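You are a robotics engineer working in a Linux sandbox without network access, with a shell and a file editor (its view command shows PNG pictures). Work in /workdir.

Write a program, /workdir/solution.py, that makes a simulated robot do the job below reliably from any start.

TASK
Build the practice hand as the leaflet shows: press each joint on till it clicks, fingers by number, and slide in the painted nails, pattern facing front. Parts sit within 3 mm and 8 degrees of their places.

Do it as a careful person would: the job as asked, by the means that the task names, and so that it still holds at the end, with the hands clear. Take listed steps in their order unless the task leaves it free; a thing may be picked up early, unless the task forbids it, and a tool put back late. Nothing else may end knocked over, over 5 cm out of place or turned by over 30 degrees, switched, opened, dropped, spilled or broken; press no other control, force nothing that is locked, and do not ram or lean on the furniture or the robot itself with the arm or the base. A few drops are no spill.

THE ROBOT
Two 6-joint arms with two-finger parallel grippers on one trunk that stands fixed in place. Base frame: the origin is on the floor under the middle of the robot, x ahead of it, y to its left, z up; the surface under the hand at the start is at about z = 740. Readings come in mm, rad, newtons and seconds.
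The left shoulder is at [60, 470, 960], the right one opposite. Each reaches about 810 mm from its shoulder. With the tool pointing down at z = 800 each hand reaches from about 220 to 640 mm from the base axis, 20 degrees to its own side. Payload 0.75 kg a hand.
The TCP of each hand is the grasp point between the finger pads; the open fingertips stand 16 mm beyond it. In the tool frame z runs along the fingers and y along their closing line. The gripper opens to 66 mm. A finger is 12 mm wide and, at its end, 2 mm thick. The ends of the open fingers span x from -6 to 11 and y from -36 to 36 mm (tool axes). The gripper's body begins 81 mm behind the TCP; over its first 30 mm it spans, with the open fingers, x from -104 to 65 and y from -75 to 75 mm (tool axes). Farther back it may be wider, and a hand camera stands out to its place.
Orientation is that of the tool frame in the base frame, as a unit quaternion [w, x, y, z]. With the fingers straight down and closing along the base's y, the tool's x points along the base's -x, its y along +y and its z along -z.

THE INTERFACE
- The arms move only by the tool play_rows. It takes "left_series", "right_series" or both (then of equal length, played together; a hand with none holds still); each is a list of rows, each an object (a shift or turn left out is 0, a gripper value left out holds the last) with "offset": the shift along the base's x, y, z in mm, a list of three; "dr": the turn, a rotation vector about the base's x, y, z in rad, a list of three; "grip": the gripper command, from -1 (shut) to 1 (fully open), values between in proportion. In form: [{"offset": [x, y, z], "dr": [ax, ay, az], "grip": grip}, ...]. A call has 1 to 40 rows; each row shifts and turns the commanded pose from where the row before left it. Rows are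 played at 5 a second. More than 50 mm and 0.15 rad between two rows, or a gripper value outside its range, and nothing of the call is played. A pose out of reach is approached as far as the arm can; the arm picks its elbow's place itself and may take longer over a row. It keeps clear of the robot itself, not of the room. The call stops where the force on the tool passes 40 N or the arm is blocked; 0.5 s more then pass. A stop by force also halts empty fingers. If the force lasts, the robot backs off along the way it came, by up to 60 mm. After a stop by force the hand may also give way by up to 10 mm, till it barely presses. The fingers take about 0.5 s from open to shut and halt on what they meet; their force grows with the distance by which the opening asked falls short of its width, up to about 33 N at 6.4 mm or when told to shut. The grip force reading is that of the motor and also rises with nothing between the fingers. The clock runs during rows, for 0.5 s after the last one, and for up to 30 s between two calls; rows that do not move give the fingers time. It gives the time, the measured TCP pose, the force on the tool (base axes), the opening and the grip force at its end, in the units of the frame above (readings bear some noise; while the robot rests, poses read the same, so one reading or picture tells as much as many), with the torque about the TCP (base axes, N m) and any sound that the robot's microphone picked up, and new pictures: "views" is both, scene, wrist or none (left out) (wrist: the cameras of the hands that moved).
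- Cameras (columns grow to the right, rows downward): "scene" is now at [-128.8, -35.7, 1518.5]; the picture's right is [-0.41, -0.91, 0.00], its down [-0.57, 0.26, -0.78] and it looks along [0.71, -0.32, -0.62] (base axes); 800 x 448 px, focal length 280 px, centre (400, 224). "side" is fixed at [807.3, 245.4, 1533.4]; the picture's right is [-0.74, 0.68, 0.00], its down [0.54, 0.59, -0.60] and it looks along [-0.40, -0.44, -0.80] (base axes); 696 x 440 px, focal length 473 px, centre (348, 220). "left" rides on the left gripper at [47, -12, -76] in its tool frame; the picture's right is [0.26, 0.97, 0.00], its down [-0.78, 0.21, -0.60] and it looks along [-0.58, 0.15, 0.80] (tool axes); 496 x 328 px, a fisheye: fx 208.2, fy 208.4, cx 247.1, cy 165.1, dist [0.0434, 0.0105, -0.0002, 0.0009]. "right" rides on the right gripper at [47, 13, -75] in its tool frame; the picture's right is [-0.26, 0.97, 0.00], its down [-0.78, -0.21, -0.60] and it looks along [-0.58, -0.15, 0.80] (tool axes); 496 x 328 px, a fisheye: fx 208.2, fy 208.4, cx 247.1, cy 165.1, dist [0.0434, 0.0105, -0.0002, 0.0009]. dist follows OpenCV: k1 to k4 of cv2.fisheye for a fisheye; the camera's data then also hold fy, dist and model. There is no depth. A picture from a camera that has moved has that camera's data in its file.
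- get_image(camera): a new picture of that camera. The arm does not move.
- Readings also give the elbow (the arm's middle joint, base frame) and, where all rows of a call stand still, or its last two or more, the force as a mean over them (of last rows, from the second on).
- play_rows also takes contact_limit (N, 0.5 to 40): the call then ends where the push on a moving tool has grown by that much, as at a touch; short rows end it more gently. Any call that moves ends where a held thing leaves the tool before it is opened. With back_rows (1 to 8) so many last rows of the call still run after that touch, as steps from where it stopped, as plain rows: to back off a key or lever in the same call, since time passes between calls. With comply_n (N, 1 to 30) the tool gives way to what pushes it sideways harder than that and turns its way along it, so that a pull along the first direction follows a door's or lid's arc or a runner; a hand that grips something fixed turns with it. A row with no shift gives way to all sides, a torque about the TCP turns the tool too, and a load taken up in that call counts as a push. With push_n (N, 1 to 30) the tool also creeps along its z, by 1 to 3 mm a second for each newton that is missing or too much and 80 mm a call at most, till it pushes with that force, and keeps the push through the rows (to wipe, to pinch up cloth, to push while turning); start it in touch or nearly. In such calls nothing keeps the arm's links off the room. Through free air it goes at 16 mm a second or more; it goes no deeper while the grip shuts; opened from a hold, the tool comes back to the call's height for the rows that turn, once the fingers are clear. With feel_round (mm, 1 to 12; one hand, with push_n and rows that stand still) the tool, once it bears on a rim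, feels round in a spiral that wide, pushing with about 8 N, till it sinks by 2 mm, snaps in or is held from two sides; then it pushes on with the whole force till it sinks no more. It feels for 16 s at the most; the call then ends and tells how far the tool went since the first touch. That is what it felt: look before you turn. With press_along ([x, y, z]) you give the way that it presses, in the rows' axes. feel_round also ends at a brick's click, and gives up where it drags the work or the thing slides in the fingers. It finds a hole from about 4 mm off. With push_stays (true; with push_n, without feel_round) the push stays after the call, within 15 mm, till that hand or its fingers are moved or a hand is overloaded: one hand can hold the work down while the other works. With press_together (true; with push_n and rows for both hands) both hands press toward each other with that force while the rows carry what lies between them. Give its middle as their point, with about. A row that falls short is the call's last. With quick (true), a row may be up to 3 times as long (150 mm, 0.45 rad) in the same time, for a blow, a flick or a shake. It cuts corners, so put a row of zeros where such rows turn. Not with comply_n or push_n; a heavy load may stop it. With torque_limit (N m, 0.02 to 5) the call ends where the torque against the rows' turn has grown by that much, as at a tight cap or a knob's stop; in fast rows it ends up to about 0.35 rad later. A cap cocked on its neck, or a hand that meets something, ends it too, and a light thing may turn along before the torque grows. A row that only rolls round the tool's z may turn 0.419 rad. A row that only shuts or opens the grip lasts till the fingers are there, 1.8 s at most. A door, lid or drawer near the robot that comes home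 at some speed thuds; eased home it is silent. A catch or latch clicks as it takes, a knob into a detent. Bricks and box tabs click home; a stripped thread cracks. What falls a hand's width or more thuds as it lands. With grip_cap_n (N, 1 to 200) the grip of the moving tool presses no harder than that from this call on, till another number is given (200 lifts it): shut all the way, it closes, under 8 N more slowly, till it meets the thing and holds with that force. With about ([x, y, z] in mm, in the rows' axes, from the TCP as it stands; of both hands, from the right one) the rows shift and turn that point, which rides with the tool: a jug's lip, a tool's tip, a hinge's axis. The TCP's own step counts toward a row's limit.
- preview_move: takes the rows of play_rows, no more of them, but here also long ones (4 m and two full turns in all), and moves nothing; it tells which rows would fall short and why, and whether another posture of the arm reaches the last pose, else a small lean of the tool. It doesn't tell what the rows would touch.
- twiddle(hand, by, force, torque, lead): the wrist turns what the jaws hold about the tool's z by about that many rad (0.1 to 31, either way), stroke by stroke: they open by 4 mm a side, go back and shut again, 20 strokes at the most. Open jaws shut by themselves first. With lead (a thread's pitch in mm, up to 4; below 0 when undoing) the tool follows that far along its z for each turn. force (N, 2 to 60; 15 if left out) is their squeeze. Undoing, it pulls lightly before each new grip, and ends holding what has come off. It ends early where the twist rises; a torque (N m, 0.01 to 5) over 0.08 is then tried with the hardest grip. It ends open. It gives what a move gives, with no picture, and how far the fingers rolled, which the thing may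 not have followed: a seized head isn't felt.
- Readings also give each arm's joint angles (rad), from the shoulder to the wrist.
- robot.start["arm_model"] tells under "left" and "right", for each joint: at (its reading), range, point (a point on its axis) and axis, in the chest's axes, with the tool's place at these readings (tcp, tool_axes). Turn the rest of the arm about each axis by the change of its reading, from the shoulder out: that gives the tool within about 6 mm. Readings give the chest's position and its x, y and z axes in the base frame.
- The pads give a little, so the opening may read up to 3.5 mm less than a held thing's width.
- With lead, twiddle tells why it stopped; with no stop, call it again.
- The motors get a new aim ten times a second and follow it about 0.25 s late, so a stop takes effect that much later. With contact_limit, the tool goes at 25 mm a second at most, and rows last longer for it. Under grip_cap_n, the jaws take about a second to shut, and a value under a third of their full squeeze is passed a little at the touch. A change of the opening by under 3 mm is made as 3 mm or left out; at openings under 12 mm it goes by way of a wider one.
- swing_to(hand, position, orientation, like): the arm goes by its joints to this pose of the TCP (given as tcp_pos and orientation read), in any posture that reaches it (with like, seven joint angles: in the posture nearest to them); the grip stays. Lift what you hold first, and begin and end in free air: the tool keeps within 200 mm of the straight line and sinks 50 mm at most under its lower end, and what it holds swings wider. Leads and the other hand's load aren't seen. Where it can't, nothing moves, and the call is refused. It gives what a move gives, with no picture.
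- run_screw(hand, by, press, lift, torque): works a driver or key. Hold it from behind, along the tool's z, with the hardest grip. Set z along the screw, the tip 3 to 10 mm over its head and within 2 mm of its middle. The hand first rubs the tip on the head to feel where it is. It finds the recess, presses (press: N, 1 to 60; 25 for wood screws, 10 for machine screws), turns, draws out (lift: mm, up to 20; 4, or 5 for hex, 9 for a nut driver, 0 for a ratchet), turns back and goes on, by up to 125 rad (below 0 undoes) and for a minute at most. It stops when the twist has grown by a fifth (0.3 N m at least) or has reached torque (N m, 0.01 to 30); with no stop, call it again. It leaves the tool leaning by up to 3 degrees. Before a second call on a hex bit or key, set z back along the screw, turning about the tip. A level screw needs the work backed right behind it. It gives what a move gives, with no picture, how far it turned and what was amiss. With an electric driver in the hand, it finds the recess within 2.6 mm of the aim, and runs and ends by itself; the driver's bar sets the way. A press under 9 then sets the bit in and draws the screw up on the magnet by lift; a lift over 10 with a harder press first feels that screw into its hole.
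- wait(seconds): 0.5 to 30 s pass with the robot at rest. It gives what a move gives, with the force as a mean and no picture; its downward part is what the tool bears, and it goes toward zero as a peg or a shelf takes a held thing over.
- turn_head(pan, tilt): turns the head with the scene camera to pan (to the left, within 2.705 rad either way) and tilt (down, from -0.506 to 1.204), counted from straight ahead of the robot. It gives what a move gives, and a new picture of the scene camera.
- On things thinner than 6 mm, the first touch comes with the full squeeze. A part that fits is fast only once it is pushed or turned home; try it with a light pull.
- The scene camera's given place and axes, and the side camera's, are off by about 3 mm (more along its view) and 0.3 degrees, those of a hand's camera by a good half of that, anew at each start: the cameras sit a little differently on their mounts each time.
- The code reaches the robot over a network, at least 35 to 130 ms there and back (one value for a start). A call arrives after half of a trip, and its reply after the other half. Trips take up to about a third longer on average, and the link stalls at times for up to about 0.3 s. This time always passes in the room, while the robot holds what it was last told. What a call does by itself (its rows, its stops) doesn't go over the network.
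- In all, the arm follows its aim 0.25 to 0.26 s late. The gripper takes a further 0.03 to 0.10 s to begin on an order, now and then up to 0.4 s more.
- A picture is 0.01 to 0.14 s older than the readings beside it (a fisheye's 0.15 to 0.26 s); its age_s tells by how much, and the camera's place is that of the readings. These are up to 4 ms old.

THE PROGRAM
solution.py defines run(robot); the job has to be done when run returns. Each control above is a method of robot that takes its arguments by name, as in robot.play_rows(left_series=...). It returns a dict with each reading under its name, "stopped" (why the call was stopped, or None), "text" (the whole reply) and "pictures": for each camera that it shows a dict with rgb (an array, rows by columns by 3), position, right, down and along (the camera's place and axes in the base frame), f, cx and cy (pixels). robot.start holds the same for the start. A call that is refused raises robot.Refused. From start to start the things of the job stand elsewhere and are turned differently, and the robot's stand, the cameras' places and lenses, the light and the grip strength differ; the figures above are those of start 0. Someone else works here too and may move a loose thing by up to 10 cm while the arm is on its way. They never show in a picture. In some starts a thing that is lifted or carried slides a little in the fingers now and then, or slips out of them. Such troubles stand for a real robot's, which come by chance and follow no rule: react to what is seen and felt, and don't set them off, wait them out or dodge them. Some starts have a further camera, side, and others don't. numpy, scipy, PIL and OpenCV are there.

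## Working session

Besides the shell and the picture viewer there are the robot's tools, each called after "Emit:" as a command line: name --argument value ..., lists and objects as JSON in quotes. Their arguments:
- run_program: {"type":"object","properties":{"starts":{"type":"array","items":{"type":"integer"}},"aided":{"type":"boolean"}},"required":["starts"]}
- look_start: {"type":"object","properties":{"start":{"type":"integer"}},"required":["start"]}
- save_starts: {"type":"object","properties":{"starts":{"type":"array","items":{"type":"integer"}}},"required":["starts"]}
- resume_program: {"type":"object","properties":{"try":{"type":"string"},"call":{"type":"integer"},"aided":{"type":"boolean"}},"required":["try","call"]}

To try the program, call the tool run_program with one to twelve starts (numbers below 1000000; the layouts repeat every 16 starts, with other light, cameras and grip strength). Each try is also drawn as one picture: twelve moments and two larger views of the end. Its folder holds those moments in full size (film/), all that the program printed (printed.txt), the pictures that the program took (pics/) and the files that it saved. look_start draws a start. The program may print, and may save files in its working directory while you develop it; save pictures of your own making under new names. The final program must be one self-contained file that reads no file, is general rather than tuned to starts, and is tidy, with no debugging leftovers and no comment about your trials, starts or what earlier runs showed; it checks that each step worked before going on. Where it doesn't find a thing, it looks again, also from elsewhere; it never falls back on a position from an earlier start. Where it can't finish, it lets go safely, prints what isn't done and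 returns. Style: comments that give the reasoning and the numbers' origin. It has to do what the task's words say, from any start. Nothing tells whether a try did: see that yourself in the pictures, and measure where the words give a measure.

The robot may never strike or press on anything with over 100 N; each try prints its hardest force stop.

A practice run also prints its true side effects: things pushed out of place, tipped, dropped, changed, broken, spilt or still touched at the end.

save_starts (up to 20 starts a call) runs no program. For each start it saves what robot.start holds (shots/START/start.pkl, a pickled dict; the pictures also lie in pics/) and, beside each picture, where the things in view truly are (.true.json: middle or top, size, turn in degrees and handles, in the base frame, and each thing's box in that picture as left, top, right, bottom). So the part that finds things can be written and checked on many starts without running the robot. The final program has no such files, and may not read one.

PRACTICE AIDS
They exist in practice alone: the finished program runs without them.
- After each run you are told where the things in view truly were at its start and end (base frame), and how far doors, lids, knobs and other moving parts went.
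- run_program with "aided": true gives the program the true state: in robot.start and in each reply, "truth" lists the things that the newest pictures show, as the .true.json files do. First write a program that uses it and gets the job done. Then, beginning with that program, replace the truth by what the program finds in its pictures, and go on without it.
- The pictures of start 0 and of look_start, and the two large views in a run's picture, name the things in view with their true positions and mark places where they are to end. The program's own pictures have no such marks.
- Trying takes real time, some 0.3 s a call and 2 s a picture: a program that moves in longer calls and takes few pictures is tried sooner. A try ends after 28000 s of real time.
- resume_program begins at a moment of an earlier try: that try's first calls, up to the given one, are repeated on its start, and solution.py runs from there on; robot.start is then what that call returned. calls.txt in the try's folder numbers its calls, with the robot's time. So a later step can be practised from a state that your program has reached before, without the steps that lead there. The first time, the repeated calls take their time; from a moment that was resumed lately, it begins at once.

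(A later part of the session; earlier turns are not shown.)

```bash
cd /workdir; cat src/g_finding.py
```

```text
# ---------------------------------------------------------------- finding things

TABLE = 740.    # from the robot's description


def find_board(view, board, stand):
    """Places the board where its four sides and its stand are darker inside than outside; tells if it fits there."""
    pitch = 5.
    x, y = grid(np.arange(150, 900, pitch), np.arange(-700, 700, pitch))
    pixels = view.pixels(np.c_[x, y, np.full(len(x), TABLE + BOARD_THICKNESS)]).astype(np.float32).reshape(150, -1, 2)
    light = np.log(10 + cv2.remap(view.image.mean(2), pixels, None, cv2.INTER_LINEAR, borderMode=cv2.BORDER_REPLICATE))
    u, v = grid(*[np.arange(-70, 71) * pitch] * 2)
    in_reach = (np.abs(x - 500) < 200) & (np.abs(y) < 300)    # of both hands
    best = (-np.inf,)
    for yaw in rad(np.arange(-130, -49, 2.5)):
        along, across, _ = apply(turn(Z, -yaw), np.c_[u, v, 0 * u]).T
        rims = [(np.hypot(u, v) - 58, True)] + [rim for sign in (1, -1) for rim in (
            (sign * along - 300, np.abs(across) < 105), (sign * across - 105, np.abs(along) < 300))]
        score = 0
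        for outside, span in rims:
            light_band, dark_band = (span & (np.abs(outside - middle) < 8) for middle in (8, -8))
            kernel = light_band / light_band.sum() - dark_band / dark_band.sum()
            score += np.minimum(cv2.filter2D(light, -1, kernel.reshape(141, 141)), 0.3).ravel() * in_reach
        best = max(best, (score.max(), x[score.argmax()], y[score.argmax()], yaw))
    board.pose = shift(best[1], best[2], TABLE + BOARD_THICKNESS) @ turn(Z, best[3])
    return Fit([view], [board, stand], {board: sliding(10, 5)}, (4, 3, 2)).share() > 0.55


class Sight(View):
    """A view that is kept to find things in: its camera and the jaws stay where they were."""
    STRIDE = 2    # px between the rays that tell what is hidden

    def __init__(self, view, fixtures, jaws, tints):
        vars(self).update(vars(view))
        self.frame = Frame(view.frame.world())
        self.fixtures = self.bodies = fixtures + [Frame(jaw.world(), None, jaw.shapes) for jaw in jaws]
        self.size = self.image[::self.STRIDE, ::self.STRIDE].shape[:2]
        pixels = self.STRIDE * np.stack(grid(*map(np.arange, self.size))[::-1], 1).astype(float)
        self.beams = self.rays(pixels)
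        self.depth, paint, _ = self.cast(self.beams)
        self.depth[~self.inside(pixels) | self.grown(paint == INK['robot'], 3)] = 0
        # The board's own colour tells the tint of light and camera; tints holds that of its first pictures.
        self.hue = hue_of(cv2.GaussianBlur(self.image, (0, 0), 0.8))
        on_board = self.hue[::self.STRIDE, ::self.STRIDE].reshape(-1, 2)[(paint == INK['board']) & (self.depth > 0)]
        if len(tints) < 5 and len(on_board) > 300:
            tints.append(np.median(on_board, axis=0) - HUES['board'])
        self.tint = np.median(tints, axis=0) if tints else self.tint
        self.hue -= self.tint

    def grown(self, mask, by):
        return cv2.dilate(np.uint8(mask).reshape(self.size), np.ones((2 * by + 1,) * 2)).ravel() > 0

    def covered(self, bodies):
        return self.grown(self.cast(self.beams, bodies)[2] >= 0, 1)

    def sample(self, points):
        """For points in space: the hue seen there, the ray's number and a weight, which is 0 where hidden."""
        local = apply(inv(self.frame.world()), points)
        distance = norm(local, axis=1)
        column, row = np.clip(np.round(self.project(local)), 0, np.array(self.image.shape[1::-1]) - 1).astype(int).T
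        beam = row // self.STRIDE * self.size[1] + column // self.STRIDE
        weight = (self.depth[beam] > distance - 3) * (local[:, Z] > 0) * np.minimum(self.focal[0] / distance, 1)
        return self.hue[row, column], beam, weight.astype(np.float32)


def ground(board, places):
    """The height of board or table at some places."""
    local = apply(inv(board.world()), np.c_[places, np.zeros(len(places))])
    return TABLE + BOARD_THICKNESS * (np.abs(local[:, :2]) < (300, 105)).all(1)


def clutter(sights, board, parts):
    """The height of what else stands on the table, for the cells of a relief.

    A column rises till some sight looks through it at something with about the table's hue.
    """
    places = Relief.places().reshape(Relief.SIZE + (2,))[2::5, 2::5]
    size, places = places.shape[:2], places.reshape(-1, 2)
    plain = []
    for sight in sights:
        hues = cv2.blur(sight.hue, (3, 3))[::sight.STRIDE, ::sight.STRIDE]
        coloured = sight.grown(norm(hues - HUES['table'], axis=2) > 0.11, 1)    # where two colours meet, they blend to grey
        plain.append(~coloured & ~sight.covered(parts))
    off_kit = np.min([norm(places - part.middle()[:2], axis=1) - part.length / 2 for part in parts], 0)
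    rising, tops = np.nonzero((ground(board, places) == TABLE) & (off_kit > 12))[0], np.full(len(places), TABLE)
    for z in TABLE + np.arange(4, 115, 6):
        samples = [sight.sample(np.c_[places[rising], np.full(len(rising), z)]) for sight in sights]
        rising = rising[sum(weight * mask[beam] for (_, beam, weight), mask in zip(samples, plain)) < 0.45]
        tops[rising] = z + 8
    tops = cv2.morphologyEx(tops.reshape(size), cv2.MORPH_OPEN, np.ones((3, 3)))
    return np.kron(cv2.dilate(tops, np.ones((3, 3))), np.ones((5, 5)))


def nails_in_rack(sights, board):
    """The number of the nail in each slot, by colour; the one without a colour is the thumb's."""
    x, z = grid((-3, 0, 3), (18, 24, 30))
    votes = np.zeros((len(RACK_SLOTS), 6))
    for sight, (k, slot) in itertools.product(sights, enumerate(RACK_SLOTS)):
        hues, _, weight = sight.sample(apply(board.world(), np.c_[x, 0 * x, z] + slot))
        votes[k, 2:] += [weight @ shows(hues, HUES[COLOUR[n]]) for n in (2, 3, 4, 5)]
    return max(itertools.permutations(COLOUR), key=lambda order: votes[range(5), order].sum())


def leeway(pose, mm, degrees, propped):
    """What is known of a resting part; a lying one may be propped up on something by so many mm."""
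    if abs(pose[Z, Z]) > 0.7:
        return spread((mm, mm, 0.5), (1, 1, degrees), pose)
    return spread((mm, mm, propped), degrees, pose)


def holder_under(board, place):
    """The pose of the keyed holder that is at a place, if there is one."""
    return next((pose for pose in board.world() @ shift(*np.transpose(HOLDERS)) if norm(pose[:3, 3] - place) < 5), None)


def fit_guess(views, part, pose, prior, reaches=(6, 4, 3, 2), search=0):
    """Fits a part from a guess. The camera of a kept sight may be a millimetre off, which mustn't count against it."""
    part.pose = pose
    cameras = {view.frame: view.frame.pose for view in views if isinstance(view, Sight)}
    fit = Fit(views, [part], {part: prior, **dict.fromkeys(cameras, spread(0.7, 0.01))}, reaches, search)
    for camera, was in cameras.items():
        camera.pose = was
    return fit


class Search:
    """Looks for loose parts of one paint: first where all sights agree on its colour, then by their outlines."""
    CELL, YAWS = 2., rad(np.arange(0, 360, 10))
    LEVELS, SWELL = (8., 24., 40.), 0    # heights over the ground at which colours are compared; mm added to a part
    DEMANDS = 0.7, 0.55                  # labels and pegs break up the paint, so less is asked in the end

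    def __init__(self, sights, board, stand, known, paint):
        self.sights, self.board, self.known, self.paint = sights, board, list(known), paint
        axes = np.arange(230, 800, self.CELL), np.arange(-520, 420, self.CELL)    # the table within reach
        self.size, self.places = tuple(map(len, axes)), np.stack(grid(*axes), 1)
        self.ground = self.heights(stand)
        points = np.vstack([np.c_[self.places, self.ground + level] for level in self.LEVELS])
        self.samples = [self.sample(sight, points) for sight in sights]
        self.spent = np.zeros(len(points), bool)
        self.explain(self.known)

    def heights(self, stand):
        return ground(self.board, self.places) + 17 * (norm(self.places - stand.world()[:2, 3], axis=1) < 55)

    def sample(self, sight, points):
        hues, beam, weight = sight.sample(points)
        return shows(hues, HUES[self.paint]), beam, weight

    def explain(self, parts):
        """What these parts cover in the pictures says nothing about others."""
        for sight, (_, beam, weight) in zip(self.sights, self.samples):
            weight[sight.covered(parts)[beam]] = 0

    def stencil(self, part, pose):
        """The cells that a resting part fills, level by level."""
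        steps = np.arange(-(part.length // 4 + 22), part.length // 4 + 23) * self.CELL
        z, x, y = grid(self.LEVELS, steps, steps)
        points = apply(inv(pose), np.c_[x, y, z])
        filled = np.zeros(len(points), bool)
        for solid in part.solids:
            near = np.nonzero(norm(points - solid.middle, axis=1) < solid.radius)[0]
            filled[near] |= (solid.distance(points[near]) < self.SWELL) & (solid.paint == part.solids[0].paint)
        return filled.reshape(len(self.LEVELS), len(steps), -1).astype(np.float32)

    def guesses(self, stencils, demand):
        """Parts and poses whose stencils fit the best spot about equally well.

        A cell counts for a part where more than the share demand of the sights shows the paint.
        """
        agreed = sum(weight * (shown - demand) for shown, _, weight in self.samples) / (
            sum(weight for _, _, weight in self.samples) + 0.5)
        agreed = np.where(self.spent, -0.3, agreed).astype(np.float32).reshape((-1,) + self.size)
        scores = np.array([sum(cv2.filter2D(layer, -1, cells, borderType=cv2.BORDER_CONSTANT)
                               for layer, cells in zip(agreed, stencil) if cells.any()).ravel() / np.sqrt(stencil.sum())
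                           for _, _, _, stencil in stencils])
        spot = self.places[scores.max(0).argmax()]
        near = np.nonzero(norm(self.places - spot, axis=1) < 12)[0]
        scores, best = scores[:, near], {}
        for (part, rest, yaw, _), row in zip(stencils, scores):
            if row.max() > max(0.8, 0.75 * scores.max(), best.get((part, rest), (0,))[0]):
                best[part, rest] = row.max(), near[row.argmax()], yaw
        return spot, [(part, rest, cell, yaw) for (part, rest), (_, cell, yaw) in best.items()]

    def poses(self, part, rest, cell, yaw):
        """A blob doesn't tell which way round a part is, unless it stands on a keyed holder."""
        at = shift(*self.places[cell], self.ground[cell])
        if rest:
            return [at @ turn(Z, yaw + half) @ pose for half in (0, np.pi) for pose in part.rests()[1:]]
        if not part.round:
            return [at @ turn(Z, yaw + half) for half in (0, np.pi)]
        holder = holder_under(self.board, at[:3, 3])
        return at @ turn(Z, self.YAWS[::4]) if holder is None else [holder]

    def judge(self, part, pose):
        """Fits a guess to the nearest sights; its merit is the outline that is found less that which isn't."""
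        part.parent, part.pose = None, pose
        for sight in self.sights:
            sight.bodies = sight.fixtures + self.known + [part]
        clear = [-sight.sample(part.middle()[None] + 3 * UP)[2][0] for sight in self.sights]
        sights = [self.sights[k] for k in np.argsort(clear)[:7]]
        degrees = 8 if holder_under(self.board, pose[:3, 3]) is None else 2
        fit = fit_guess(sights, part, pose, leeway(pose, 3, degrees, 1.5), (5, 3, 2))
        return fit.merit(), fit.share(), part.pose

    def find(self, wanted):
        """Gives poses to the wanted parts that it finds and returns these."""
        wanted, found = list(wanted), []
        stencils = {part.name: [(rest, yaw, self.stencil(part, turn(Z, yaw) @ part.rests()[rest])) for rest in (0, 1)
                                for yaw in self.YAWS[:36 if part.kind == 'palm' else 18 if rest or not part.round else 1]]
                    for part in {part.name: part for part in wanted}.values()}
        for demand in np.repeat(self.DEMANDS, (len(wanted) + 1, 4)):
            if not wanted:
                break
            spot, guesses = self.guesses([(part, *entry) for part in {part.name: part for part in wanted}.values()
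                                          for entry in stencils[part.name]], demand)
            if not guesses:
                continue
            judged = sorted(((*self.judge(part, pose), part) for part, *guess in guesses
                             for pose in self.poses(part, *guess)), key=lambda entry: -entry[0])
            merit, share, pose, part = judged[0]
            if part.round and abs(pose[Z, Z]) < 0.7:    # it may lie rolled to one side, though it seldom does
                judged += [(*self.judge(part, pose @ turn(Z, roll)), part) for roll in rad([-135, -90, -45, 45, 90, 135])]
                _, share, pose, part = max(judged, key=lambda entry: entry[0] + 15 * abs(entry[2][Z, Y]))
            self.told(spot, sorted(judged, key=lambda entry: -entry[0] - 15 * abs(entry[2][Z, Y])))
            if share > 0.55:
                part.pose = pose
                wanted.remove(part)
                found.append(part)
                self.known.append(part)
                self.explain([part])
            self.spent |= np.tile(norm(self.places - spot, axis=1) < (10 if share > 0.35 else 30), len(self.LEVELS))
        return found

    def told(self, spot, judged): pass    # DEV


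class NailSearch(Search):
    """The same for a nail: it lies flat, perhaps on the rack, unless it has dropped into a slot."""
    LEVELS, SWELL, DEMANDS = (1.,), 1., (0.45, 0.25)    # pattern and gloss hide much of its colour

    def off_rack(self):
        local = apply(inv(self.board.world()), np.c_[self.places, np.zeros(len(self.places))])
        return (np.abs(local[:, :2] - (190, 63)) - (97, 10)).max(1)

    def heights(self, stand):
        return super().heights(stand) + 11.6 * (self.off_rack() < 0)

    def sample(self, sight, points):
        if self.paint in HUES:
            return super().sample(sight, points)
        # The thumb's nail has no colour, but it is lighter than anything round it except the rack.
        hues, beam, weight = sight.sample(points)
        light = np.uint8(sight.image[::sight.STRIDE, ::sight.STRIDE].mean(2))
        lighter = (light > 1.08 * cv2.medianBlur(light, 21)).ravel()[beam]
        return lighter & (norm(hues, axis=1) < 0.12) & (self.off_rack() > 4), beam, weight

    def find(self, wanted):
        (nail,), last = wanted, wanted[0].pose
        slots = [self.board.pose @ shift(*slot) for slot in RACK_SLOTS] + [
            part.world() @ POCKET for part in self.known if part.kind == 'tip' and part.parent]
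        for slot in slots:
            if norm(slot[:3, 3] - last[:3, 3]) < 35:
                merit, share, _ = self.judge(nail, slot @ turn(Z, np.pi * (slot[:3, Y] @ last[:3, Y] < 0)))
                if share > 0.6 and merit > 20:
                    return wanted
        for solid in nail.solids:    # lying, the grey one catches the light
            solid.paint = INK[nail.paint.replace('grey', 'white')]
        if self.paint not in HUES:    # much else is light, and it can't have got far
            self.spent |= norm(self.places - last[:2, 3], axis=1) > 180
        found = super().find(wanted)
        nail.pose = nail.pose if found else last
        return found
```

```bash
cd /workdir; cat src/h_bench.py src/i_scout.py
```

```text
# ---------------------------------------------------------------- what is on the bench

def note(*things):    # DEV
    print(' ', *[t if isinstance(t, str) else np.round(np.array(t) * ([1, 1, 1, 57.3, 57.3, 57.3] if np.size(t) == 6 else 1), 1) for t in things])    # DEV


def describe(M):    # DEV
    z = M[:3, 2]    # DEV
    return 'az%d t%d%s%s' % (np.degrees(np.arctan2(z[1], z[0])), np.degrees(np.arccos(np.clip(-z[2], -1, 1))) + .5, 'H' if M[2, 0] > 0.05 else '', 's' if abs(M[2, 1]) > .1 else '')    # DEV


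FOUND = 0.55    # a thing is where it is thought to be if this share of its outline lies on edges


class Bench:
    """The arms, the kit and what else stands near it, as far as they have been seen."""

    def __init__(self, robot):
        self.robot = robot
        self.arms = [Arm(robot, hand) for hand in SIDE]
        self.board = Frame(np.eye(4), None, board_shapes())
        self.stand = Frame(np.eye(4), self.board, stand_shapes())
        self.parts = []
        self.missing = [Part('cuff'), Part('palm')] + [part for n in COLOUR for part in (
            Part('finger', n), Part('tip'), Part('nail', n))]
        self.clutter = TABLE + 110    # till it has been seen, the table is taken to be as high as the palm
        self.board_found = False
        self.lay_floor()

    def lay_floor(self):
        """The heights of everything but the kit."""
        places = Relief.places()
        floor = np.maximum(ground(self.board, places), np.ravel(self.clutter))
        floor[places[:, X] < 175] = 893          # the robot's own platform
        floor[np.abs(places[:, Y]) > 590] = 1500    # the hands stay within the robot's width
        if self.board_found:
            # The leaflet leans back somewhere behind the board; there is room there only about the parts that were found.
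            aside, behind, _ = apply(inv(self.board.pose), np.c_[places, floor]).T
            foot = 150.
            for x, y, _ in (apply(inv(self.board.pose), part.middle()) for part in self.parts):
                foot = np.maximum(foot, y + 24 - 0.15 * np.abs(aside - x))
            floor = np.maximum(floor, TABLE + 2.5 * (behind - foot))
        self.floor = floor.reshape(Relief.SIZE)

    def held(self, arm):
        return next((part for part in self.parts if part.parent is arm.tool), None)

    def loose(self):
        return [part for part in self.parts if part.parent is None]

    def assembly(self):
        """The stand and what is fast on it; cuff and nails have too much play to tell its pose."""
        return [self.stand] + [part for part in self.parts if self.stand in part.chain() and part.kind not in ('cuff', 'nail')]

    def landmarks(self):
        return [self.board] + self.assembly()

    def other(self, arm):
        return self.arms[arm is self.arms[0]]

    def lose(self, part):
        part.attach(None)
        part.home, part.last_seen = None, part.middle()
        self.parts.remove(part)
        self.missing.append(part)

    def relief(self, without=(), arm=None, further=()):
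        """All there is but for some parts; with one of the arms and further bodies if these are given."""
        bodies = [body for body in [self.board, self.stand] + self.parts if body not in without and self.board_found]
        return Relief(self.floor, [apply(body.world(), body.cloud(1.2)) for body in bodies + list(further)]
                      + ([arm_cloud(arm)] if arm else []))

    def view(self, arm):
        bodies = [self.board, self.stand] + self.parts + arm.jaws + self.other(arm).jaws
        return View(arm.picture(), arm.camera, bodies, arm.tints)

    def sight(self, view, tints):
        return Sight(view, [self.board, self.stand], [jaw for arm in self.arms for jaw in arm.jaws], tints)

    def stand_may_slide(self, mm):
        """The stand is round, so pictures tell little of its turn till the palm is on."""
        return sliding(mm, mm if self.assembly()[1:] else mm / 15)

    def fit_tool(self, arm, view, stand_within):
        known = len(arm.sightings)
        if known:
            free = {arm.tool: spread(6, 2) if known < 6 else spread(1.5, 0.5), self.stand: self.stand_may_slide(stand_within)}
            return Fit([view], self.landmarks(), free, *(((8, 5, 3, 2), 16) if known < 6 else ((6, 4, 3, 2), 0)))
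        # Before its first picture the wrist may be some 4 degrees off, more than one fit can find.
        fits = []
        for roll, spin in ((0, 0), (1, 0), (-1, 0), (0, 1), (0, -1), (1, -1), (-1, 1)):
            arm.tool.pose = arm.pose_at(arm.q + [0, 0, 0, 0.07 * roll, 0, 0.07 * spin])
            fits.append((Fit([view], self.landmarks(), {arm.tool: spread(12, 4)}, (10, 6, 4, 2), 30), arm.tool.pose))
            if fits[-1][0].share() > 0.8:
                break
        fit, arm.tool.pose = max(fits, key=lambda pair: pair[0].hits.sum())
        return fit

    def follow_stand(self, view):
        """Looks for a stand that has slid farther than a fit reaches; tells if it was found."""
        before, found = self.stand.pose, []
        for x, y in sorted(zip(*grid(*[np.arange(-100, 101, 25)] * 2)), key=lambda offset: norm(offset)):
            self.stand.pose = before @ shift(x, y)
            fit = Fit([view], self.assembly(), {self.stand: sliding(15, 10)}, (8, 5, 3, 2), 20)
            if fit.share() > FOUND and fit.hits.sum() > 40:
                found.append((fit.merit(), self.stand.pose))
                if fit.share() > 0.7:
                    break
        self.stand.pose = max(found, key=lambda pair: pair[0])[1] if found else before
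        return bool(found)

    def look(self, arm, stand_within=0.5):
        """Takes a picture and fits the tool's pose to it, and that of the stand, which may have slid."""
        view, tool, stand = self.view(arm), arm.tool.pose, self.stand.pose
        fit = self.fit_tool(arm, view, stand_within)
        if len(arm.sightings) >= 6 and fit.hits[1:].sum() < 0.4 * fit.tried[1:].sum() - 15:
            arm.tool.pose, self.stand.pose = tool, stand
            note('stand?', fit.hits, fit.tried)    # DEV
            fit = self.fit_tool(arm, view, 3 if self.follow_stand(view) else stand_within)
        self.seen(arm, view, fit, tool)    # DEV
        if fit.share() > 0.5:
            arm.learn(fit.information(arm.tool))
        else:
            arm.tool.pose = tool
        return view

    def locate(self, views, part, prior, search=0, turns=()):
        """Fits a part to views, also after each of some turns in its own axes; it stays as it was unless it is found."""
        before, home, fits = part.pose, part.home, []

        def attempt(pose, back):
            part.home = None if fits else home
            fit = fit_guess(views, part, pose, prior(pose), search=search)
            # The farther a guess has turned, the more clearly it has to be better.
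            turned = min(1, norm(untwist(inv(before) @ part.pose)[3:]) / (np.pi / 2))
            fits.append((fit.merit() - turned * (10 + 0.2 * fit.tried.sum()) - 2 * bool(fits), fit, part.pose, back))
            return max(fits, key=lambda entry: entry[0])[1:]

        fit, pose, back = attempt(before, None)
        hidden = fit.tried.sum() < 25    # too little of it is in view to doubt it
        for some in () if hidden else turns:
            fit, pose, back = attempt(before @ some, inv(some))
        if back is not None:    # that guess may only have had more luck in finding the place
            fit, pose, _ = attempt(pose @ back, None)
        found = fit.share() >= FOUND
        part.pose = pose    # DEV
        self.located(views, part, fits, fit, before)    # DEV
        part.pose = pose if found else before
        part.home = pose if found and home is not None and fit is not fits[0][1] else home
        return found or hidden

    def locate_resting(self, view, part, earlier=()):
        """Which way round the part is, is judged with earlier sights of it; where it is, by the view alone."""
        def prior(pose):
            if not part.round or holder_under(self.board, pose[:3, 3]) is not None:
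                return leeway(pose, 2, 3 if part.round else 5, 0.4)
            return leeway(pose, 2, 8 if abs(pose[Z, Z]) < 0.7 else 20, 0.4)

        turns = part.lookalikes() if part.round else ()
        if earlier and turns:
            for sight in earlier:
                sight.bodies = sight.fixtures + self.parts
            self.locate([view, *earlier], part, prior, 12, turns)
        found = self.locate([view], part, prior, 12, () if earlier else turns)
        part.settle()
        return found

    def locate_load(self, views, part, doubt=False):
        """Fits how the part lies in the jaws; it may have slid along them, swung between them or been set square."""
        if self.locate(views, part, part.in_jaws, 0, part.lookalikes() if doubt and part.round else ()):
            return True
        turns = list(turn(Y, rad([-45, -30, -15, 15, 30, 45])))
        if part.grasp['makeshift']:
            turns += list(turn(Z, rad([-45, -30, -15, 15, 30, 45])))
        pads = inv(part.pose) @ shift(PAD_MIDDLE, 0, 12 if part.grasp['makeshift'] else 8)
        return self.locate(views, part, lambda pose: spread((5, 0.5, 5), (4, 10, 6), pose), 24, pads @ turns @ inv(pads))

    def check_loose(self, sight):
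        """Gives up the loose parts whose colour is missing where they should be in plain view."""
        for part in self.loose():
            if part.kind != 'nail':
                points = apply(part.world(), part.solids[0].cloud(8) * 0.6 + 0.4 * part.solids[0].middle)
                hues, _, weight = sight.sample(points)
                owner = sight.cast(unit(apply(inv(sight.frame.world()), points)), self.parts)[2]
                plain = (weight > 0.6) & (owner == self.parts.index(part))
                if plain.mean() > 0.6 and shows(hues[plain], HUES[part.paint]).mean() < 0.15:
                    note('gone', part.name, part.middle())    # DEV
                    self.lose(part)

    def seen(self, *a): pass    # DEV
    def located(self, *a): pass    # DEV
    def checkpoint(self, *a): pass    # DEV


# ---------------------------------------------------------------- moving about and searching

PARKED = np.array([0., -0.55, 2.1, 0., 1.4, 0.])    # folded, straight ahead of the shoulder
# Views of the board: a point of it, then azimuth, tilt and roll of the tool. They
# differ in every joint, so that they also calibrate the arms.
TOUR = {'right': ((120, -25, 0, 5, 0), (70, -15, 30, 25, 0), (250, -90, -45, -10, 0), (200, 0, 70, 20, 0),
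                  (210, 105, -10, 5, 0), (150, 15, 0, 25, 0), (290, 0, -70, 10, 0), (150, -25, 0, 0, 150),
                  (10, -45, 0, 28, 0)),
        'left': ((-110, -25, 0, 8, 0), (-70, -15, 20, 25, 0), (-150, -25, -55, 10, 0), (-110, -25, 60, 25, 0),
                 (-50, 15, -10, 33, 0), (-130, -60, 0, 5, 140), (0, -15, 20, 38, 0))}
# The same for the table round the board.
OUTSKIRTS = {'right': ((40, -190, 0, -5, 0), (60, -170, 60, 10, 0), (200, -190, -30, -15, 0), (380, -100, -40, -10, 0),
                       (350, -150, 20, -10, 0), (70, 110, 20, 30, 0), (130, 130, -10, 25, 0)),
             'left': ((-40, -190, 0, -5, 0), (-60, -170, 60, 10, 0), (-200, -190, -30, -15, 0), (-300, -60, -30, -5, 0),
                      (-70, 110, 20, 30, 0), (-170, 120, -10, 25, 0))}
# Nearly level views past the board's ends, which tell how high the things there are.
FLANKS = {'right': ((390, 20, -30, 55, 0),), 'left': ((-390, 20, -30, 55, 0),)}


def aimed(arm, point, distance, azimuth, tilt, roll=0):
    """Poses of the tool in which its camera has a point in the part of the picture that is free of the jaws."""
    sight = unit(np.array([-0.3, -0.12 * SIDE[arm.hand], 0.95]))
    camera = arm.mount[:3, 3] + np.multiply.outer(distance, sight)
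    return shift(*point) @ leaning(azimuth, tilt, roll) @ shift(*-camera.T)


class Scout(Bench):
    """Moves the hands through free air and finds the kit with their cameras."""

    def go(self, arm, pose, at_least=0.):
        """Goes to over a pose, as near to it as is safe without a look."""
        held = self.held(arm)
        load = apply(held.pose, held.cloud(4)) if held else np.zeros((0, 3))
        up, across = way_to(arm, pose, self.relief([held], self.other(arm)), load, at_least)
        if held or arm.width > OPEN - 5:
            arm.follow(up + across)
        else:
            arm.follow(up)
            arm.follow(across or [arm.q], opening=OPEN)

    def park(self, arm):
        """If the other hand is over this one, it has to go first; if both are caught, this one backs out."""
        for _ in range(3):
            for some in (arm, self.other(arm)):
                if np.abs(arm.q - PARKED).max() < 0.2:
                    return
                try:
                    self.go(some, some.pose_at(PARKED))
                except NoWay:
                    if some is not arm:
                        arm.glide(arm.tool.pose @ shift(z=-25))
        raise NoWay('the %s hand finds no way out' % arm.hand)

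    def travel(self, arm, pose, at_least=0.):
        """The other arm first gets out of the way."""
        self.park(self.other(arm))
        self.go(arm, pose, at_least)

    def watch(self, arm, point):
        """Brings the other hand's camera to where it sees a point at right angles to this one's."""
        watcher = self.other(arm)
        azimuth, tilt, distance = grid(np.arange(-90, 91, 15), (10, 22, 35, 48, 60, 72), (140, 160, 185, 220, 260, 300))
        tools = aimed(watcher, point, distance, azimuth, tilt)
        sights = unit(point - apply_each(tools, watcher.mount[:3, 3]))
        costs = (np.where(spare(watcher.joints_for(tools)) > 0, distance / 60, np.inf) + 2 * np.abs(sights[:, Z] + 0.1)
                 + 4 * (sights @ unit(point - arm.camera.world()[:3, 3])) ** 2)
        relief = self.relief(arm=arm)
        for k in np.argsort(costs)[:np.isfinite(costs).sum()]:
            if relief.gaps(tools[k:k + 1], np.vstack(hand_points(OPEN)), [22])[0, 0] > 14:
                note('watch', describe(tools[k]), distance[k])    # DEV
                return self.go(watcher, tools[k])
        raise Trouble('there is no place to watch from')

    def sight_of(self, arm, point, azimuth, tilt, roll=0, distance=230):
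        """Looks at a point from about the given side, counted from the shoulder's; None if the hand can't."""
        side, ahead = SIDE[arm.hand], np.degrees(np.arctan2(*(point - shoulder(arm.hand))[1::-1]))
        aside, steeper, farther = grid(np.arange(-30, 31, 15), np.arange(-20, 41, 5), (0, -30, 40))
        tools = aimed(arm, point, distance + farther, ahead + side * azimuth + aside, tilt + steeper, side * roll)
        costs = np.abs(aside) / 15 + np.abs(steeper) / 7 + np.abs(farther) / 25
        clear = self.relief().gaps(tools, np.vstack(hand_points(OPEN, True)), [13])[0] > 15
        costs[~clear | (spare(arm.joints_for(tools)) < 0.1)] = np.inf
        for k in np.argsort(costs)[:min(3, np.isfinite(costs).sum())]:
            try:
                self.travel(arm, tools[k])
            except NoWay:
                continue
            return self.sight(self.look(arm, 2), arm.tints)

    def tour(self, stops):
        sights = [self.sight_of(arm, apply(self.board.pose, (x, y, 0)), *angles)
                  for arm in self.arms for x, y, *angles in stops[arm.hand]]
        return [sight for sight in sights if sight]

    def circle(self, point):
        """Sights of the table round a point from four sides."""
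        point = np.r_[point[:2], TABLE + 15]
        arms = sorted(self.arms, key=lambda arm: norm(point - shoulder(arm.hand)))
        second = arms[1] if norm(point - shoulder(arms[1].hand)) < 720 else arms[0]
        sights = [self.sight_of(arm, point, *angles) for arm, angles in (
            (arms[0], (-50, 5)), (arms[0], (0, 25)), (arms[0], (60, 15)), (second, (15, 5)))]
        return [sight for sight in sights if sight]

    def examine(self, nail):
        """Tells which way round a fallen nail lies.

        Its pattern shows through, so only the curve of its ends tells its front; that takes close, slanting looks.
        """
        arm = min(self.arms, key=lambda arm: norm(nail.middle() - shoulder(arm.hand)))
        sights = [self.sight_of(arm, nail.middle(), azimuth, 28, 0, 140) for azimuth in (-70, -20, 30, 80)]
        sights, guess, fits = [sight for sight in sights if sight], nail.pose, []
        for sight in sights:
            sight.bodies = sight.fixtures + self.parts
        for some in [np.eye(4)] + nail.lookalikes():
            fit = fit_guess(sights, nail, guess @ some, leeway(guess @ some, 3, 8, 2))
            if fit.share() > FOUND:
                fits.append((np.minimum(np.square(fit.misses), 1).mean(), nail.pose))
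        note('examine', len(sights), *['%.2f' % fit[0] ** .5 for fit in fits])    # DEV
        nail.pose = min(fits, key=lambda pair: pair[0])[1] if fits else guess
        nail.settle()

    def find_missing(self, sights):
        """Large parts first, as they may hide the others."""
        for sight in sights:
            self.check_loose(sight)
        for names in [('cuff',), ('palm',), ('finger', 'tip')] + [('nail %d' % n,) for n in COLOUR]:
            wanted = [part for part in self.missing if part.name.startswith(names)]
            if wanted and sights:
                method = NailSearch if wanted[0].kind == 'nail' else Search
                for part in method(sights, self.board, self.stand, self.parts, wanted[0].paint).find(wanted):
                    note('found', part.name, part.middle(), 'lying' * int(part.lying()))    # DEV
                    self.missing.remove(part)
                    self.parts.append(part)
                    if part.last_seen is not None and norm(part.middle() - part.last_seen) > 15:
                        part.shunned = []
                    if part.kind == 'nail' and part.lying():
                        self.examine(part)
        self.lay_floor()

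    def search(self):
        """Looks for the missing parts where they were last seen, then all over the board, then round it."""
        sights = []
        for part in list(self.missing):
            if part in self.missing and part.last_seen is not None:
                sights += self.circle(part.last_seen)
                self.find_missing(sights)
        for stops in (TOUR, OUTSKIRTS):
            if self.missing:
                sights += self.tour(stops)
                self.find_missing(sights)
        for part in self.missing:
            part.last_seen = None

    def survey(self):
        """Finds the board with the head's camera, then the kit and the clutter with those of the hands."""
        for arm in self.arms:
            self.park(arm)
        for pan, tilt in ((-0.1, 0.75), (-0.4, 0.65), (0.2, 0.85)):
            picture = self.robot.turn_head(pan=pan, tilt=tilt)['pictures']['scene']
            view = View(picture, Frame(camera_pose(picture)), [self.board, self.stand])
            self.board_found = find_board(view, self.board, self.stand)
            if self.board_found:
                break
        else:
            raise Trouble('the board was not found')
        self.lay_floor()
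        sights = self.tour(TOUR)
        if min(len(arm.sightings) for arm in self.arms) < 4:
            raise Trouble("the hands' cameras don't make out the board")
        for sight in sights:    # the first pictures gain from what later ones showed of the stand
            Fit([sight], [self.board, self.stand], {sight.frame: spread(1.5, 0.5)}, (4, 3, 2))
        for number, slot in zip(nails_in_rack(sights, self.board), RACK_SLOTS):
            nail = next(part for part in self.missing if part.name == 'nail %d' % number)
            nail.pose = self.board.pose @ shift(*slot)
            self.missing.remove(nail)
            self.parts.append(nail)
        self.find_missing(sights)
        if self.missing:
            sights += self.tour(OUTSKIRTS)
            self.find_missing(sights)
        sights.append(self.sight(view, []))
        for stops in (None, FLANKS):    # the hands only go low once they know where they may
            sights += self.tour(stops) if stops else []
            self.clutter = clutter(sights, self.board, self.parts)
            self.lay_floor()
```

```bash
cd /workdir; cat src/j_hands.py
```

```text
# ---------------------------------------------------------------- taking and putting down

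LOOKING_HEIGHT = 35.
# Places on the bare table between the robot and the board where a part may be put down, best first.
SPOTS = [(x, y) for y in (-60, -160, 40, -260, 140, -360) for x in (390, 345)]


class Joint:
    """A part's place in the hand: its seat on an earlier part, and how high over it it starts to slide on."""

    def __init__(self, kind, number, onto, seat, entry, final=True):
        self.kind, self.number, self.onto, self.seat, self.entry = kind, number, onto, seat, entry
        self.final = final    # rather than a place to stand a nail in meanwhile
        self.name = kind + (' %d' % number if number else '')
        self.snaps = kind not in ('cuff', 'nail')
        self.part = None    # once it is on
        self.misses = 0     # how often a part hasn't gone on though it looked in line

    def base(self):
        return self.onto.part if isinstance(self.onto, Joint) else self.onto

    def world(self):
        return (self.base() or self.onto).world() @ self.seat

    def takes(self, part):
        return part.kind == self.kind and part.number in (0, self.number)


class Hands(Scout):
    """What the hands do with one part."""

    def holder(self, part):
        return next((arm for arm in self.arms if part.parent is arm.tool), None)

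    def look_for(self, part, arm, earlier=()):
        """Makes sure that nothing near the hand has been moved; fits the part, if one is given, to the picture."""
        view, count = self.look(arm), len(self.parts)
        sight = self.sight(view, arm.tints)
        self.check_loose(sight)
        if part in self.parts and not self.locate_resting(view, part, earlier):
            self.lose(part)
        if len(self.parts) < count:
            raise Trouble('the %s is not where it was' % self.missing[-1].name)
        return sight

    def pick(self, part, plan):
        sights = []
        for _ in range(4):
            cost, arm, grasp = plan.first_grasp()
            if not np.isfinite(cost):
                raise Trouble('no grasp reaches the %s' % part.name)
            planned = part.world() @ grasp['pose'][0]
            note(part.name, part.middle(), arm.hand, cost, describe(planned), grasp['pose'][0][:3, 3], 'makeshift' * int(grasp['makeshift'][0] > 0))    # DEV
            part.shunned.append(grasp['pose'][0])    # should it fail, the next try is another
            self.travel(arm, planned, LOOKING_HEIGHT)
            if arm.at((0, 0, 0))[Z] > planned[Z, 3] + LOOKING_HEIGHT + 25:
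                self.look_for(None, arm)
                arm.glide(shift(z=LOOKING_HEIGHT + 10) @ planned, opening=grasp['opening'][0])
            sights.append(self.look_for(part, arm, sights))
            goal = part.world() @ grasp['pose'][0]
            before, now = (holding_cost(arm, pose[None] @ inv(grasp['pose']), grasp, plan.relief)[0, 0] for pose in (planned, goal))
            if now < before + 2.5 and norm(step_between(planned, goal)[3:]) < 0.5:
                break
            note('replan', before, now, step_between(planned, goal))    # DEV
            part.shunned.pop()
        else:
            raise Trouble('the %s looks different from every side' % part.name)
        short = 3.5 * UP * grasp['pinch']    # the ground is found by touch
        if now < 1:
            arm.glide(shift(z=14) @ goal, opening=grasp['opening'][0])
            arm.lower((0, 0, 0), goal[:3, 3] + short, 1.5, (0.45, 0.6, 1))
        else:    # little room: the jaws come down in small steps
            arm.glide(shift(z=LOOKING_HEIGHT - 5) @ goal, opening=grasp['opening'][0])
            self.look_for(part, arm, sights)
            goal = part.world() @ grasp['pose'][0]
            arm.lower((0, 0, 0), goal[:3, 3] + short, 1.5)
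        if grasp['pinch']:
            arm.touch_down((PAD_MIDDLE, 0, 16))
        arm.grip(0, 5 if grasp['pinch'] else FULL_SQUEEZE)    # squeezed hard by its edges, a nail springs out
        note('gripped', arm.width, step_between(goal, arm.tool.pose), arm.force)    # DEV
        if not grips(arm, part, grasp):
            arm.grip(grasp['opening'][0])
            if part.kind != 'nail' or part.lying():
                self.lose(part)
            raise Trouble('the jaws missed the %s' % part.name)
        part.attach(arm.tool)
        part.grasp, part.troubles = grasp, 0
        # The jaws bring the part to their middle and set it square to their pads.
        off = untwist(part.pose @ grasp['pose'][0]) * [1, 0, 1, 0, 1, 0]
        part.pose = part.home = twist(off) @ inv(grasp['pose'][0])
        arm.glide(shift(z=22) @ arm.tool.pose)
        self.locate_load([self.look(arm)], part, True)
        note('in hand', untwist(part.pose @ part.grasp['pose'][0]))    # DEV
        part.revise_grasp()

    def put_down(self, part, arm, place):
        self.travel(arm, place @ inv(part.pose), 20)
        self.locate_load([self.look(arm)], part)
        goal = place @ inv(part.pose)
        arm.glide(shift(z=12) @ goal)
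        arm.lower((0, 0, 0), goal[:3, 3] - UP, 5, (0.6, 1))
        note('put', step_between(place, part.world()), arm.force, 'at', apply(place, (0, 0, part.trunk / 2)), describe(goal), 'lying' * int(abs(place[2, 2]) < .7))    # DEV
        self.release(part, arm, place)

    def let_go(self, part, arm):
        """Lays a part on the bare table as it comes, the jaws pointing down; it has to be found anew."""
        tools = shift(*np.transpose(SPOTS), TABLE) @ leaning(0, 0)
        tools = tools[(self.relief([part]).gaps(tools, -UP[None], [50])[0] > 0) & (spare(arm.joints_for(tools)) > 0)]
        if not len(tools):
            raise Trouble('there is no place for the %s' % part.name)
        reach = max(16, apply(part.pose, part.cloud(4))[:, Z].max())
        self.put_down(part, arm, shift(z=reach + 3) @ tools[0] @ part.pose)
        self.lose(part)

    def release(self, part, arm, pose, onto=None):
        part.parent, part.pose, part.home, part.shunned = onto, pose, pose if onto else None, []
        arm.grip(arm.width + JAW_ROOM + 3)
        arm.glide(shift(z=25) @ arm.tool.pose)

    def confirm(self, joint, views):
        """Whether a part is still on its joint. A nail that has left it or ridden up has to be put in anew."""
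        part = joint.part
        if part.kind != 'nail':
            return self.locate(views, part, lambda pose: PLAY)
        seen = self.locate(views, part, lambda pose: spread((0.7, 0.7, 4), (3, 3, 2)))
        off = untwist(inv(joint.seat) @ part.pose)
        note('confirm', part.name, seen, off)    # DEV
        if not seen or norm(off[:3]) > 2.6 or norm(off[3:]) > rad(7):
            joint.part = part.home = None
            part.attach(None) if seen else self.lose(part)
        return joint.part is not None


# ---------------------------------------------------------------- fitting a part

PUSHES = (6, 12, 18, 24, 29, 33, 37, 41, 48)    # N; the robot itself stops where its reading passes 40 N
# The tips look alike, but each has its catch at the height of its own finger: a shorter finger holds
# it up early, and on a longer one it never clicks. On its own, a push of 4 N stops it this high over its seat.
TIP_CATCH = 6.
PLAY = spread(0.3, (1, 1, 3.5))    # of a part on its peg
# What is tried after each miss, by the x, y (mm) and turn (degrees) that are hardest to see. A peg
# draws a part in from 2 mm and 5 degrees off.
ROUND_TRIES = ((0, 0, 0), (0, 0, 0), (0, 0, 8), (0, 0, -8), (0, 0, 15), (0, 0, -15))
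FLAT_TRIES = ((0, 0, 0), (0, 0, 0), (1.3, 0, 0), (-1.3, 0, 0), (0, 1.2, 0), (0, -1.2, 0))


class Fitting:
    """Puts the part that an arm holds onto its joint, while the other hand watches."""

    def __init__(self, hands, part, arm, joint):
        self.hands, self.part, self.arm, self.joint = hands, part, arm, joint
        # The height over the seat down to which nothing can touch.
        self.free = joint.entry
        if part.kind == 'tip':
            self.free = max(self.free, max(FINGER_LENGTH.values()) - FINGER_LENGTH[joint.number] + TIP_CATCH + 2)

    def clicked(self):
        return any(arm.clicked for arm in self.hands.arms)

    def foot(self):
        """The part's foot in the axes of the tool."""
        return self.part.pose[:3, 3]

    def place(self):
        """The part's foot in the axes of its seat."""
        return apply(inv(self.joint.world()), self.arm.at(self.foot()))

    def over(self, height):
        """The part's pose so high over its seat; a nail keeps in front of its bed till it has passed the tip's crown."""
        tries = ROUND_TRIES if self.part.round else FLAT_TRIES
        x, y, spin = tries[self.joint.misses % len(tries)]
        y -= 1.5 * (self.part.kind == 'nail' and height > self.joint.entry + 4)
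        return self.joint.world() @ shift(x, y, height) @ turn(Z, rad(spin))

    def miss(self, height):
        return step_between(self.part.world(), self.over(height))

    def pads(self):
        """The point of the part's axis that lies between the pads, in the axes of the tool."""
        return apply(self.part.pose, (0, 0, apply(inv(self.part.pose), (PAD_MIDDLE, 0, 8))[Z]))

    def look(self, doubt=False):
        """Fits the held part and all that is built to the pictures of both hands."""
        hands, part, arm, watcher = self.hands, self.part, self.arm, self.hands.other(self.arm)
        views = [hands.look(watcher, 2), hands.view(arm)]
        free = {arm.tool: spread(1, 0.3), watcher.tool: spread(0.7, 0.25), hands.stand: hands.stand_may_slide(0.5),
                **dict.fromkeys(hands.assembly()[1:], PLAY)}
        before = arm.tool.pose    # DEV
        Fit(views, hands.landmarks(), free, (6, 4, 3))
        if not hands.locate_load(views, part, doubt):
            raise Trouble('the %s is not in the jaws as it was' % part.name)
        fit = Fit(views, hands.landmarks() + [part], {**free, part: part.in_jaws(part.pose)}, (3, 2))
        arm.believe()
        part.revise_grasp()
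        hands.seen(arm, views, fit, before)    # DEV

    def hover(self, doubt):
        """Holds the part upright and turned the right way, well clear of the joint."""
        height = self.free + 16
        for attempt in range(4):
            if attempt or not doubt:
                self.arm.glide(self.over(height) @ inv(self.part.pose))
            self.look(doubt and not attempt)
            miss = self.miss(height)
            note('miss', miss)    # DEV
            if norm(miss[:3]) > 15 or norm(miss[3:]) > rad(25):
                raise Trouble('the %s lies askew in the jaws' % self.part.name)
            if norm(miss[:3]) < 6 and norm(miss[3:]) < rad(2 + attempt / 2):
                break

    def sink(self, height, step):
        """Lets the part down the joint's axis, mending its sideways miss; tells if it got so low.

        It gives up once the aim has gained 9 mm on the tool, which is a push of 4 to 5 N.
        """
        owed = 0
        while self.place()[Z] > height + 1 and owed < 9 and not self.clicked():
            was = self.place()[Z]
            if not owed and was > self.joint.entry:
                self.arm.brace()
            down = np.clip(was - height, 2, step)
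            self.arm.nudge(self.over(was - down)[:3, 3] - self.arm.at(self.foot()), self.foot())
            owed = max(0, owed + down - (was - self.place()[Z]))
            note('to', was - down, self.place(), self.arm.force, 'owed', owed)    # DEV
        return owed < 9

    def engage(self):
        """Brings the part down till it has begun to slide on; tells if it did, rather than being another finger's tip."""
        part, arm, entry = self.part, self.arm, self.joint.entry
        self.hands.travel(arm, self.over(self.free + 16) @ inv(part.pose))
        self.hands.look(arm, 2)
        arm.glide(self.over(self.free + 16) @ inv(part.pose))
        self.hands.watch(arm, self.over(entry + 6)[:3, 3])
        for attempt in range(5):
            self.hover(not attempt)
            arm.lower(self.foot(), self.over(self.free + 5.5)[:3, 3], 1.2)
            arm.brace()
            if self.sink(entry + 5.5, 3):
                self.look()
                miss = self.miss(entry + 5.5)
                note('check', miss)    # DEV
                if norm(miss[:2]) > 3.5 or norm(miss[3:]) > rad(4.5):
                    continue
                # The chamfers draw it in from 2 mm off; the rest is mended on the way.
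                if self.sink(entry + 1.5, 2) and self.sink(entry - 2.5, 2):
                    return True
            if self.clicked():
                return True
            self.look()
            aside, height = norm(self.place()[:2]), self.place()[Z]
            note('held up', self.place(), self.miss(height))    # DEV
            if height < entry - 1.5:
                return True
            arm.ease(self.pads())
            if part.kind == 'tip' and (height > entry + 3 or attempt and height > entry + 0.7 and aside < 1.5):
                length = FINGER_LENGTH[self.joint.number] + height - TIP_CATCH
                part.made_for = min(FINGER_LENGTH, key=lambda n: abs(FINGER_LENGTH[n] - length))
                break
            self.joint.misses += 1
        arm.glide(shift(z=15) @ arm.tool.pose)
        if part.kind != 'tip':
            raise Trouble('the %s does not line up' % part.name)
        return False

    def push(self, forces):
        """Pushes harder and harder till the part clicks or, if it has no catch, is down; then once more to seat it."""
        arm, snaps = self.arm, self.joint.snaps
        # The push has to point into the stand's foot, or the stand tips over its rim.
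        middle = self.hands.stand.world()[:3, 3]
        outward = (arm.at(self.pads()) - middle) * [1, 1, 0]
        way = unit(middle + outward * min(1, 28 / (norm(outward) + 1e-9)) - arm.at(self.pads())) if snaps else -UP
        start = arm.at(self.foot())
        try:
            for force in forces:
                strayed = (arm.at(self.foot()) - start) * [1, 1, 0]
                if self.clicked() or not snaps and self.place()[Z] < 2 or norm(strayed) > 8:
                    break
                arm.bear(self.pads(), force * way - snaps * strayed)    # 1 N a mm against tipping and sliding
                note('bear', force, self.place(), arm.force, self.miss(0)[3:] * 57.3)    # DEV
            for _ in range(3):
                was = self.place()[Z]
                if was > 1 or not snaps:
                    arm.bear(self.pads(), (14 if snaps else 3) * way)
                    note('seat', self.place(), arm.force)    # DEV
                if was - self.place()[Z] < 1:
                    break
            arm.ease(self.pads())
        except Stopped:
            pass    # at its force limit the robot backs off by itself

    def press(self):
        """Slides the part the rest of the way and presses it home; tells if it is on."""
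        snaps, nail = self.joint.snaps, self.part.kind == 'nail'
        for attempt in range(2 if snaps else 4):
            if attempt:    # once more, set straight
                self.look()
                note('again', self.miss(0))    # DEV
                self.arm.glide(self.over(max(self.place()[Z], 1) + 1) @ inv(self.part.pose))
                self.arm.brace()
            self.sink(0, 4 if nail else 7)
            # One swift push gets a little further before the robot stops it.
            self.push(((12, 24, 52) if attempt else PUSHES) if snaps else (3, 5, 7) if nail else (3, 6, 9))
            if self.clicked() if snaps else self.place()[Z] < 2.5:
                return True
        self.joint.misses = max(self.joint.misses + 1, 2)
        return False

    def carry_out(self):
        """Tells if the part is on, rather than being another finger's tip."""
        part, joint = self.part, self.joint
        for arm in self.hands.arms:
            arm.clicked = False
        part.grasp['pressing'] += 2    # should this fail time and again, another grasp comes out cheaper
        if not self.engage():
            part.refused.append(joint.number)
            joint.misses = 0
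            note('REFUSED', part.made_for)    # DEV
            return False
        if not self.press():
            raise Trouble('the %s did not go home' % part.name)
        note('on', joint.name, untwist(inv(joint.world()) @ part.world()), 'click' * self.clicked(), 'meanwhile' * (not joint.final))    # DEV
        if joint.final:
            joint.part = part
            self.hands.release(part, self.arm, joint.seat, joint.base())
        else:
            self.hands.release(part, self.arm, joint.world())
        view = self.hands.look(self.hands.other(self.arm), 3)
        if joint.final and part.kind == 'nail':    # it has no catch, and the jaws may have lifted it
            if not self.hands.confirm(joint, [view, self.hands.look(self.arm)]):
                raise Trouble('the %s has not stayed in' % part.name)
        return True
```

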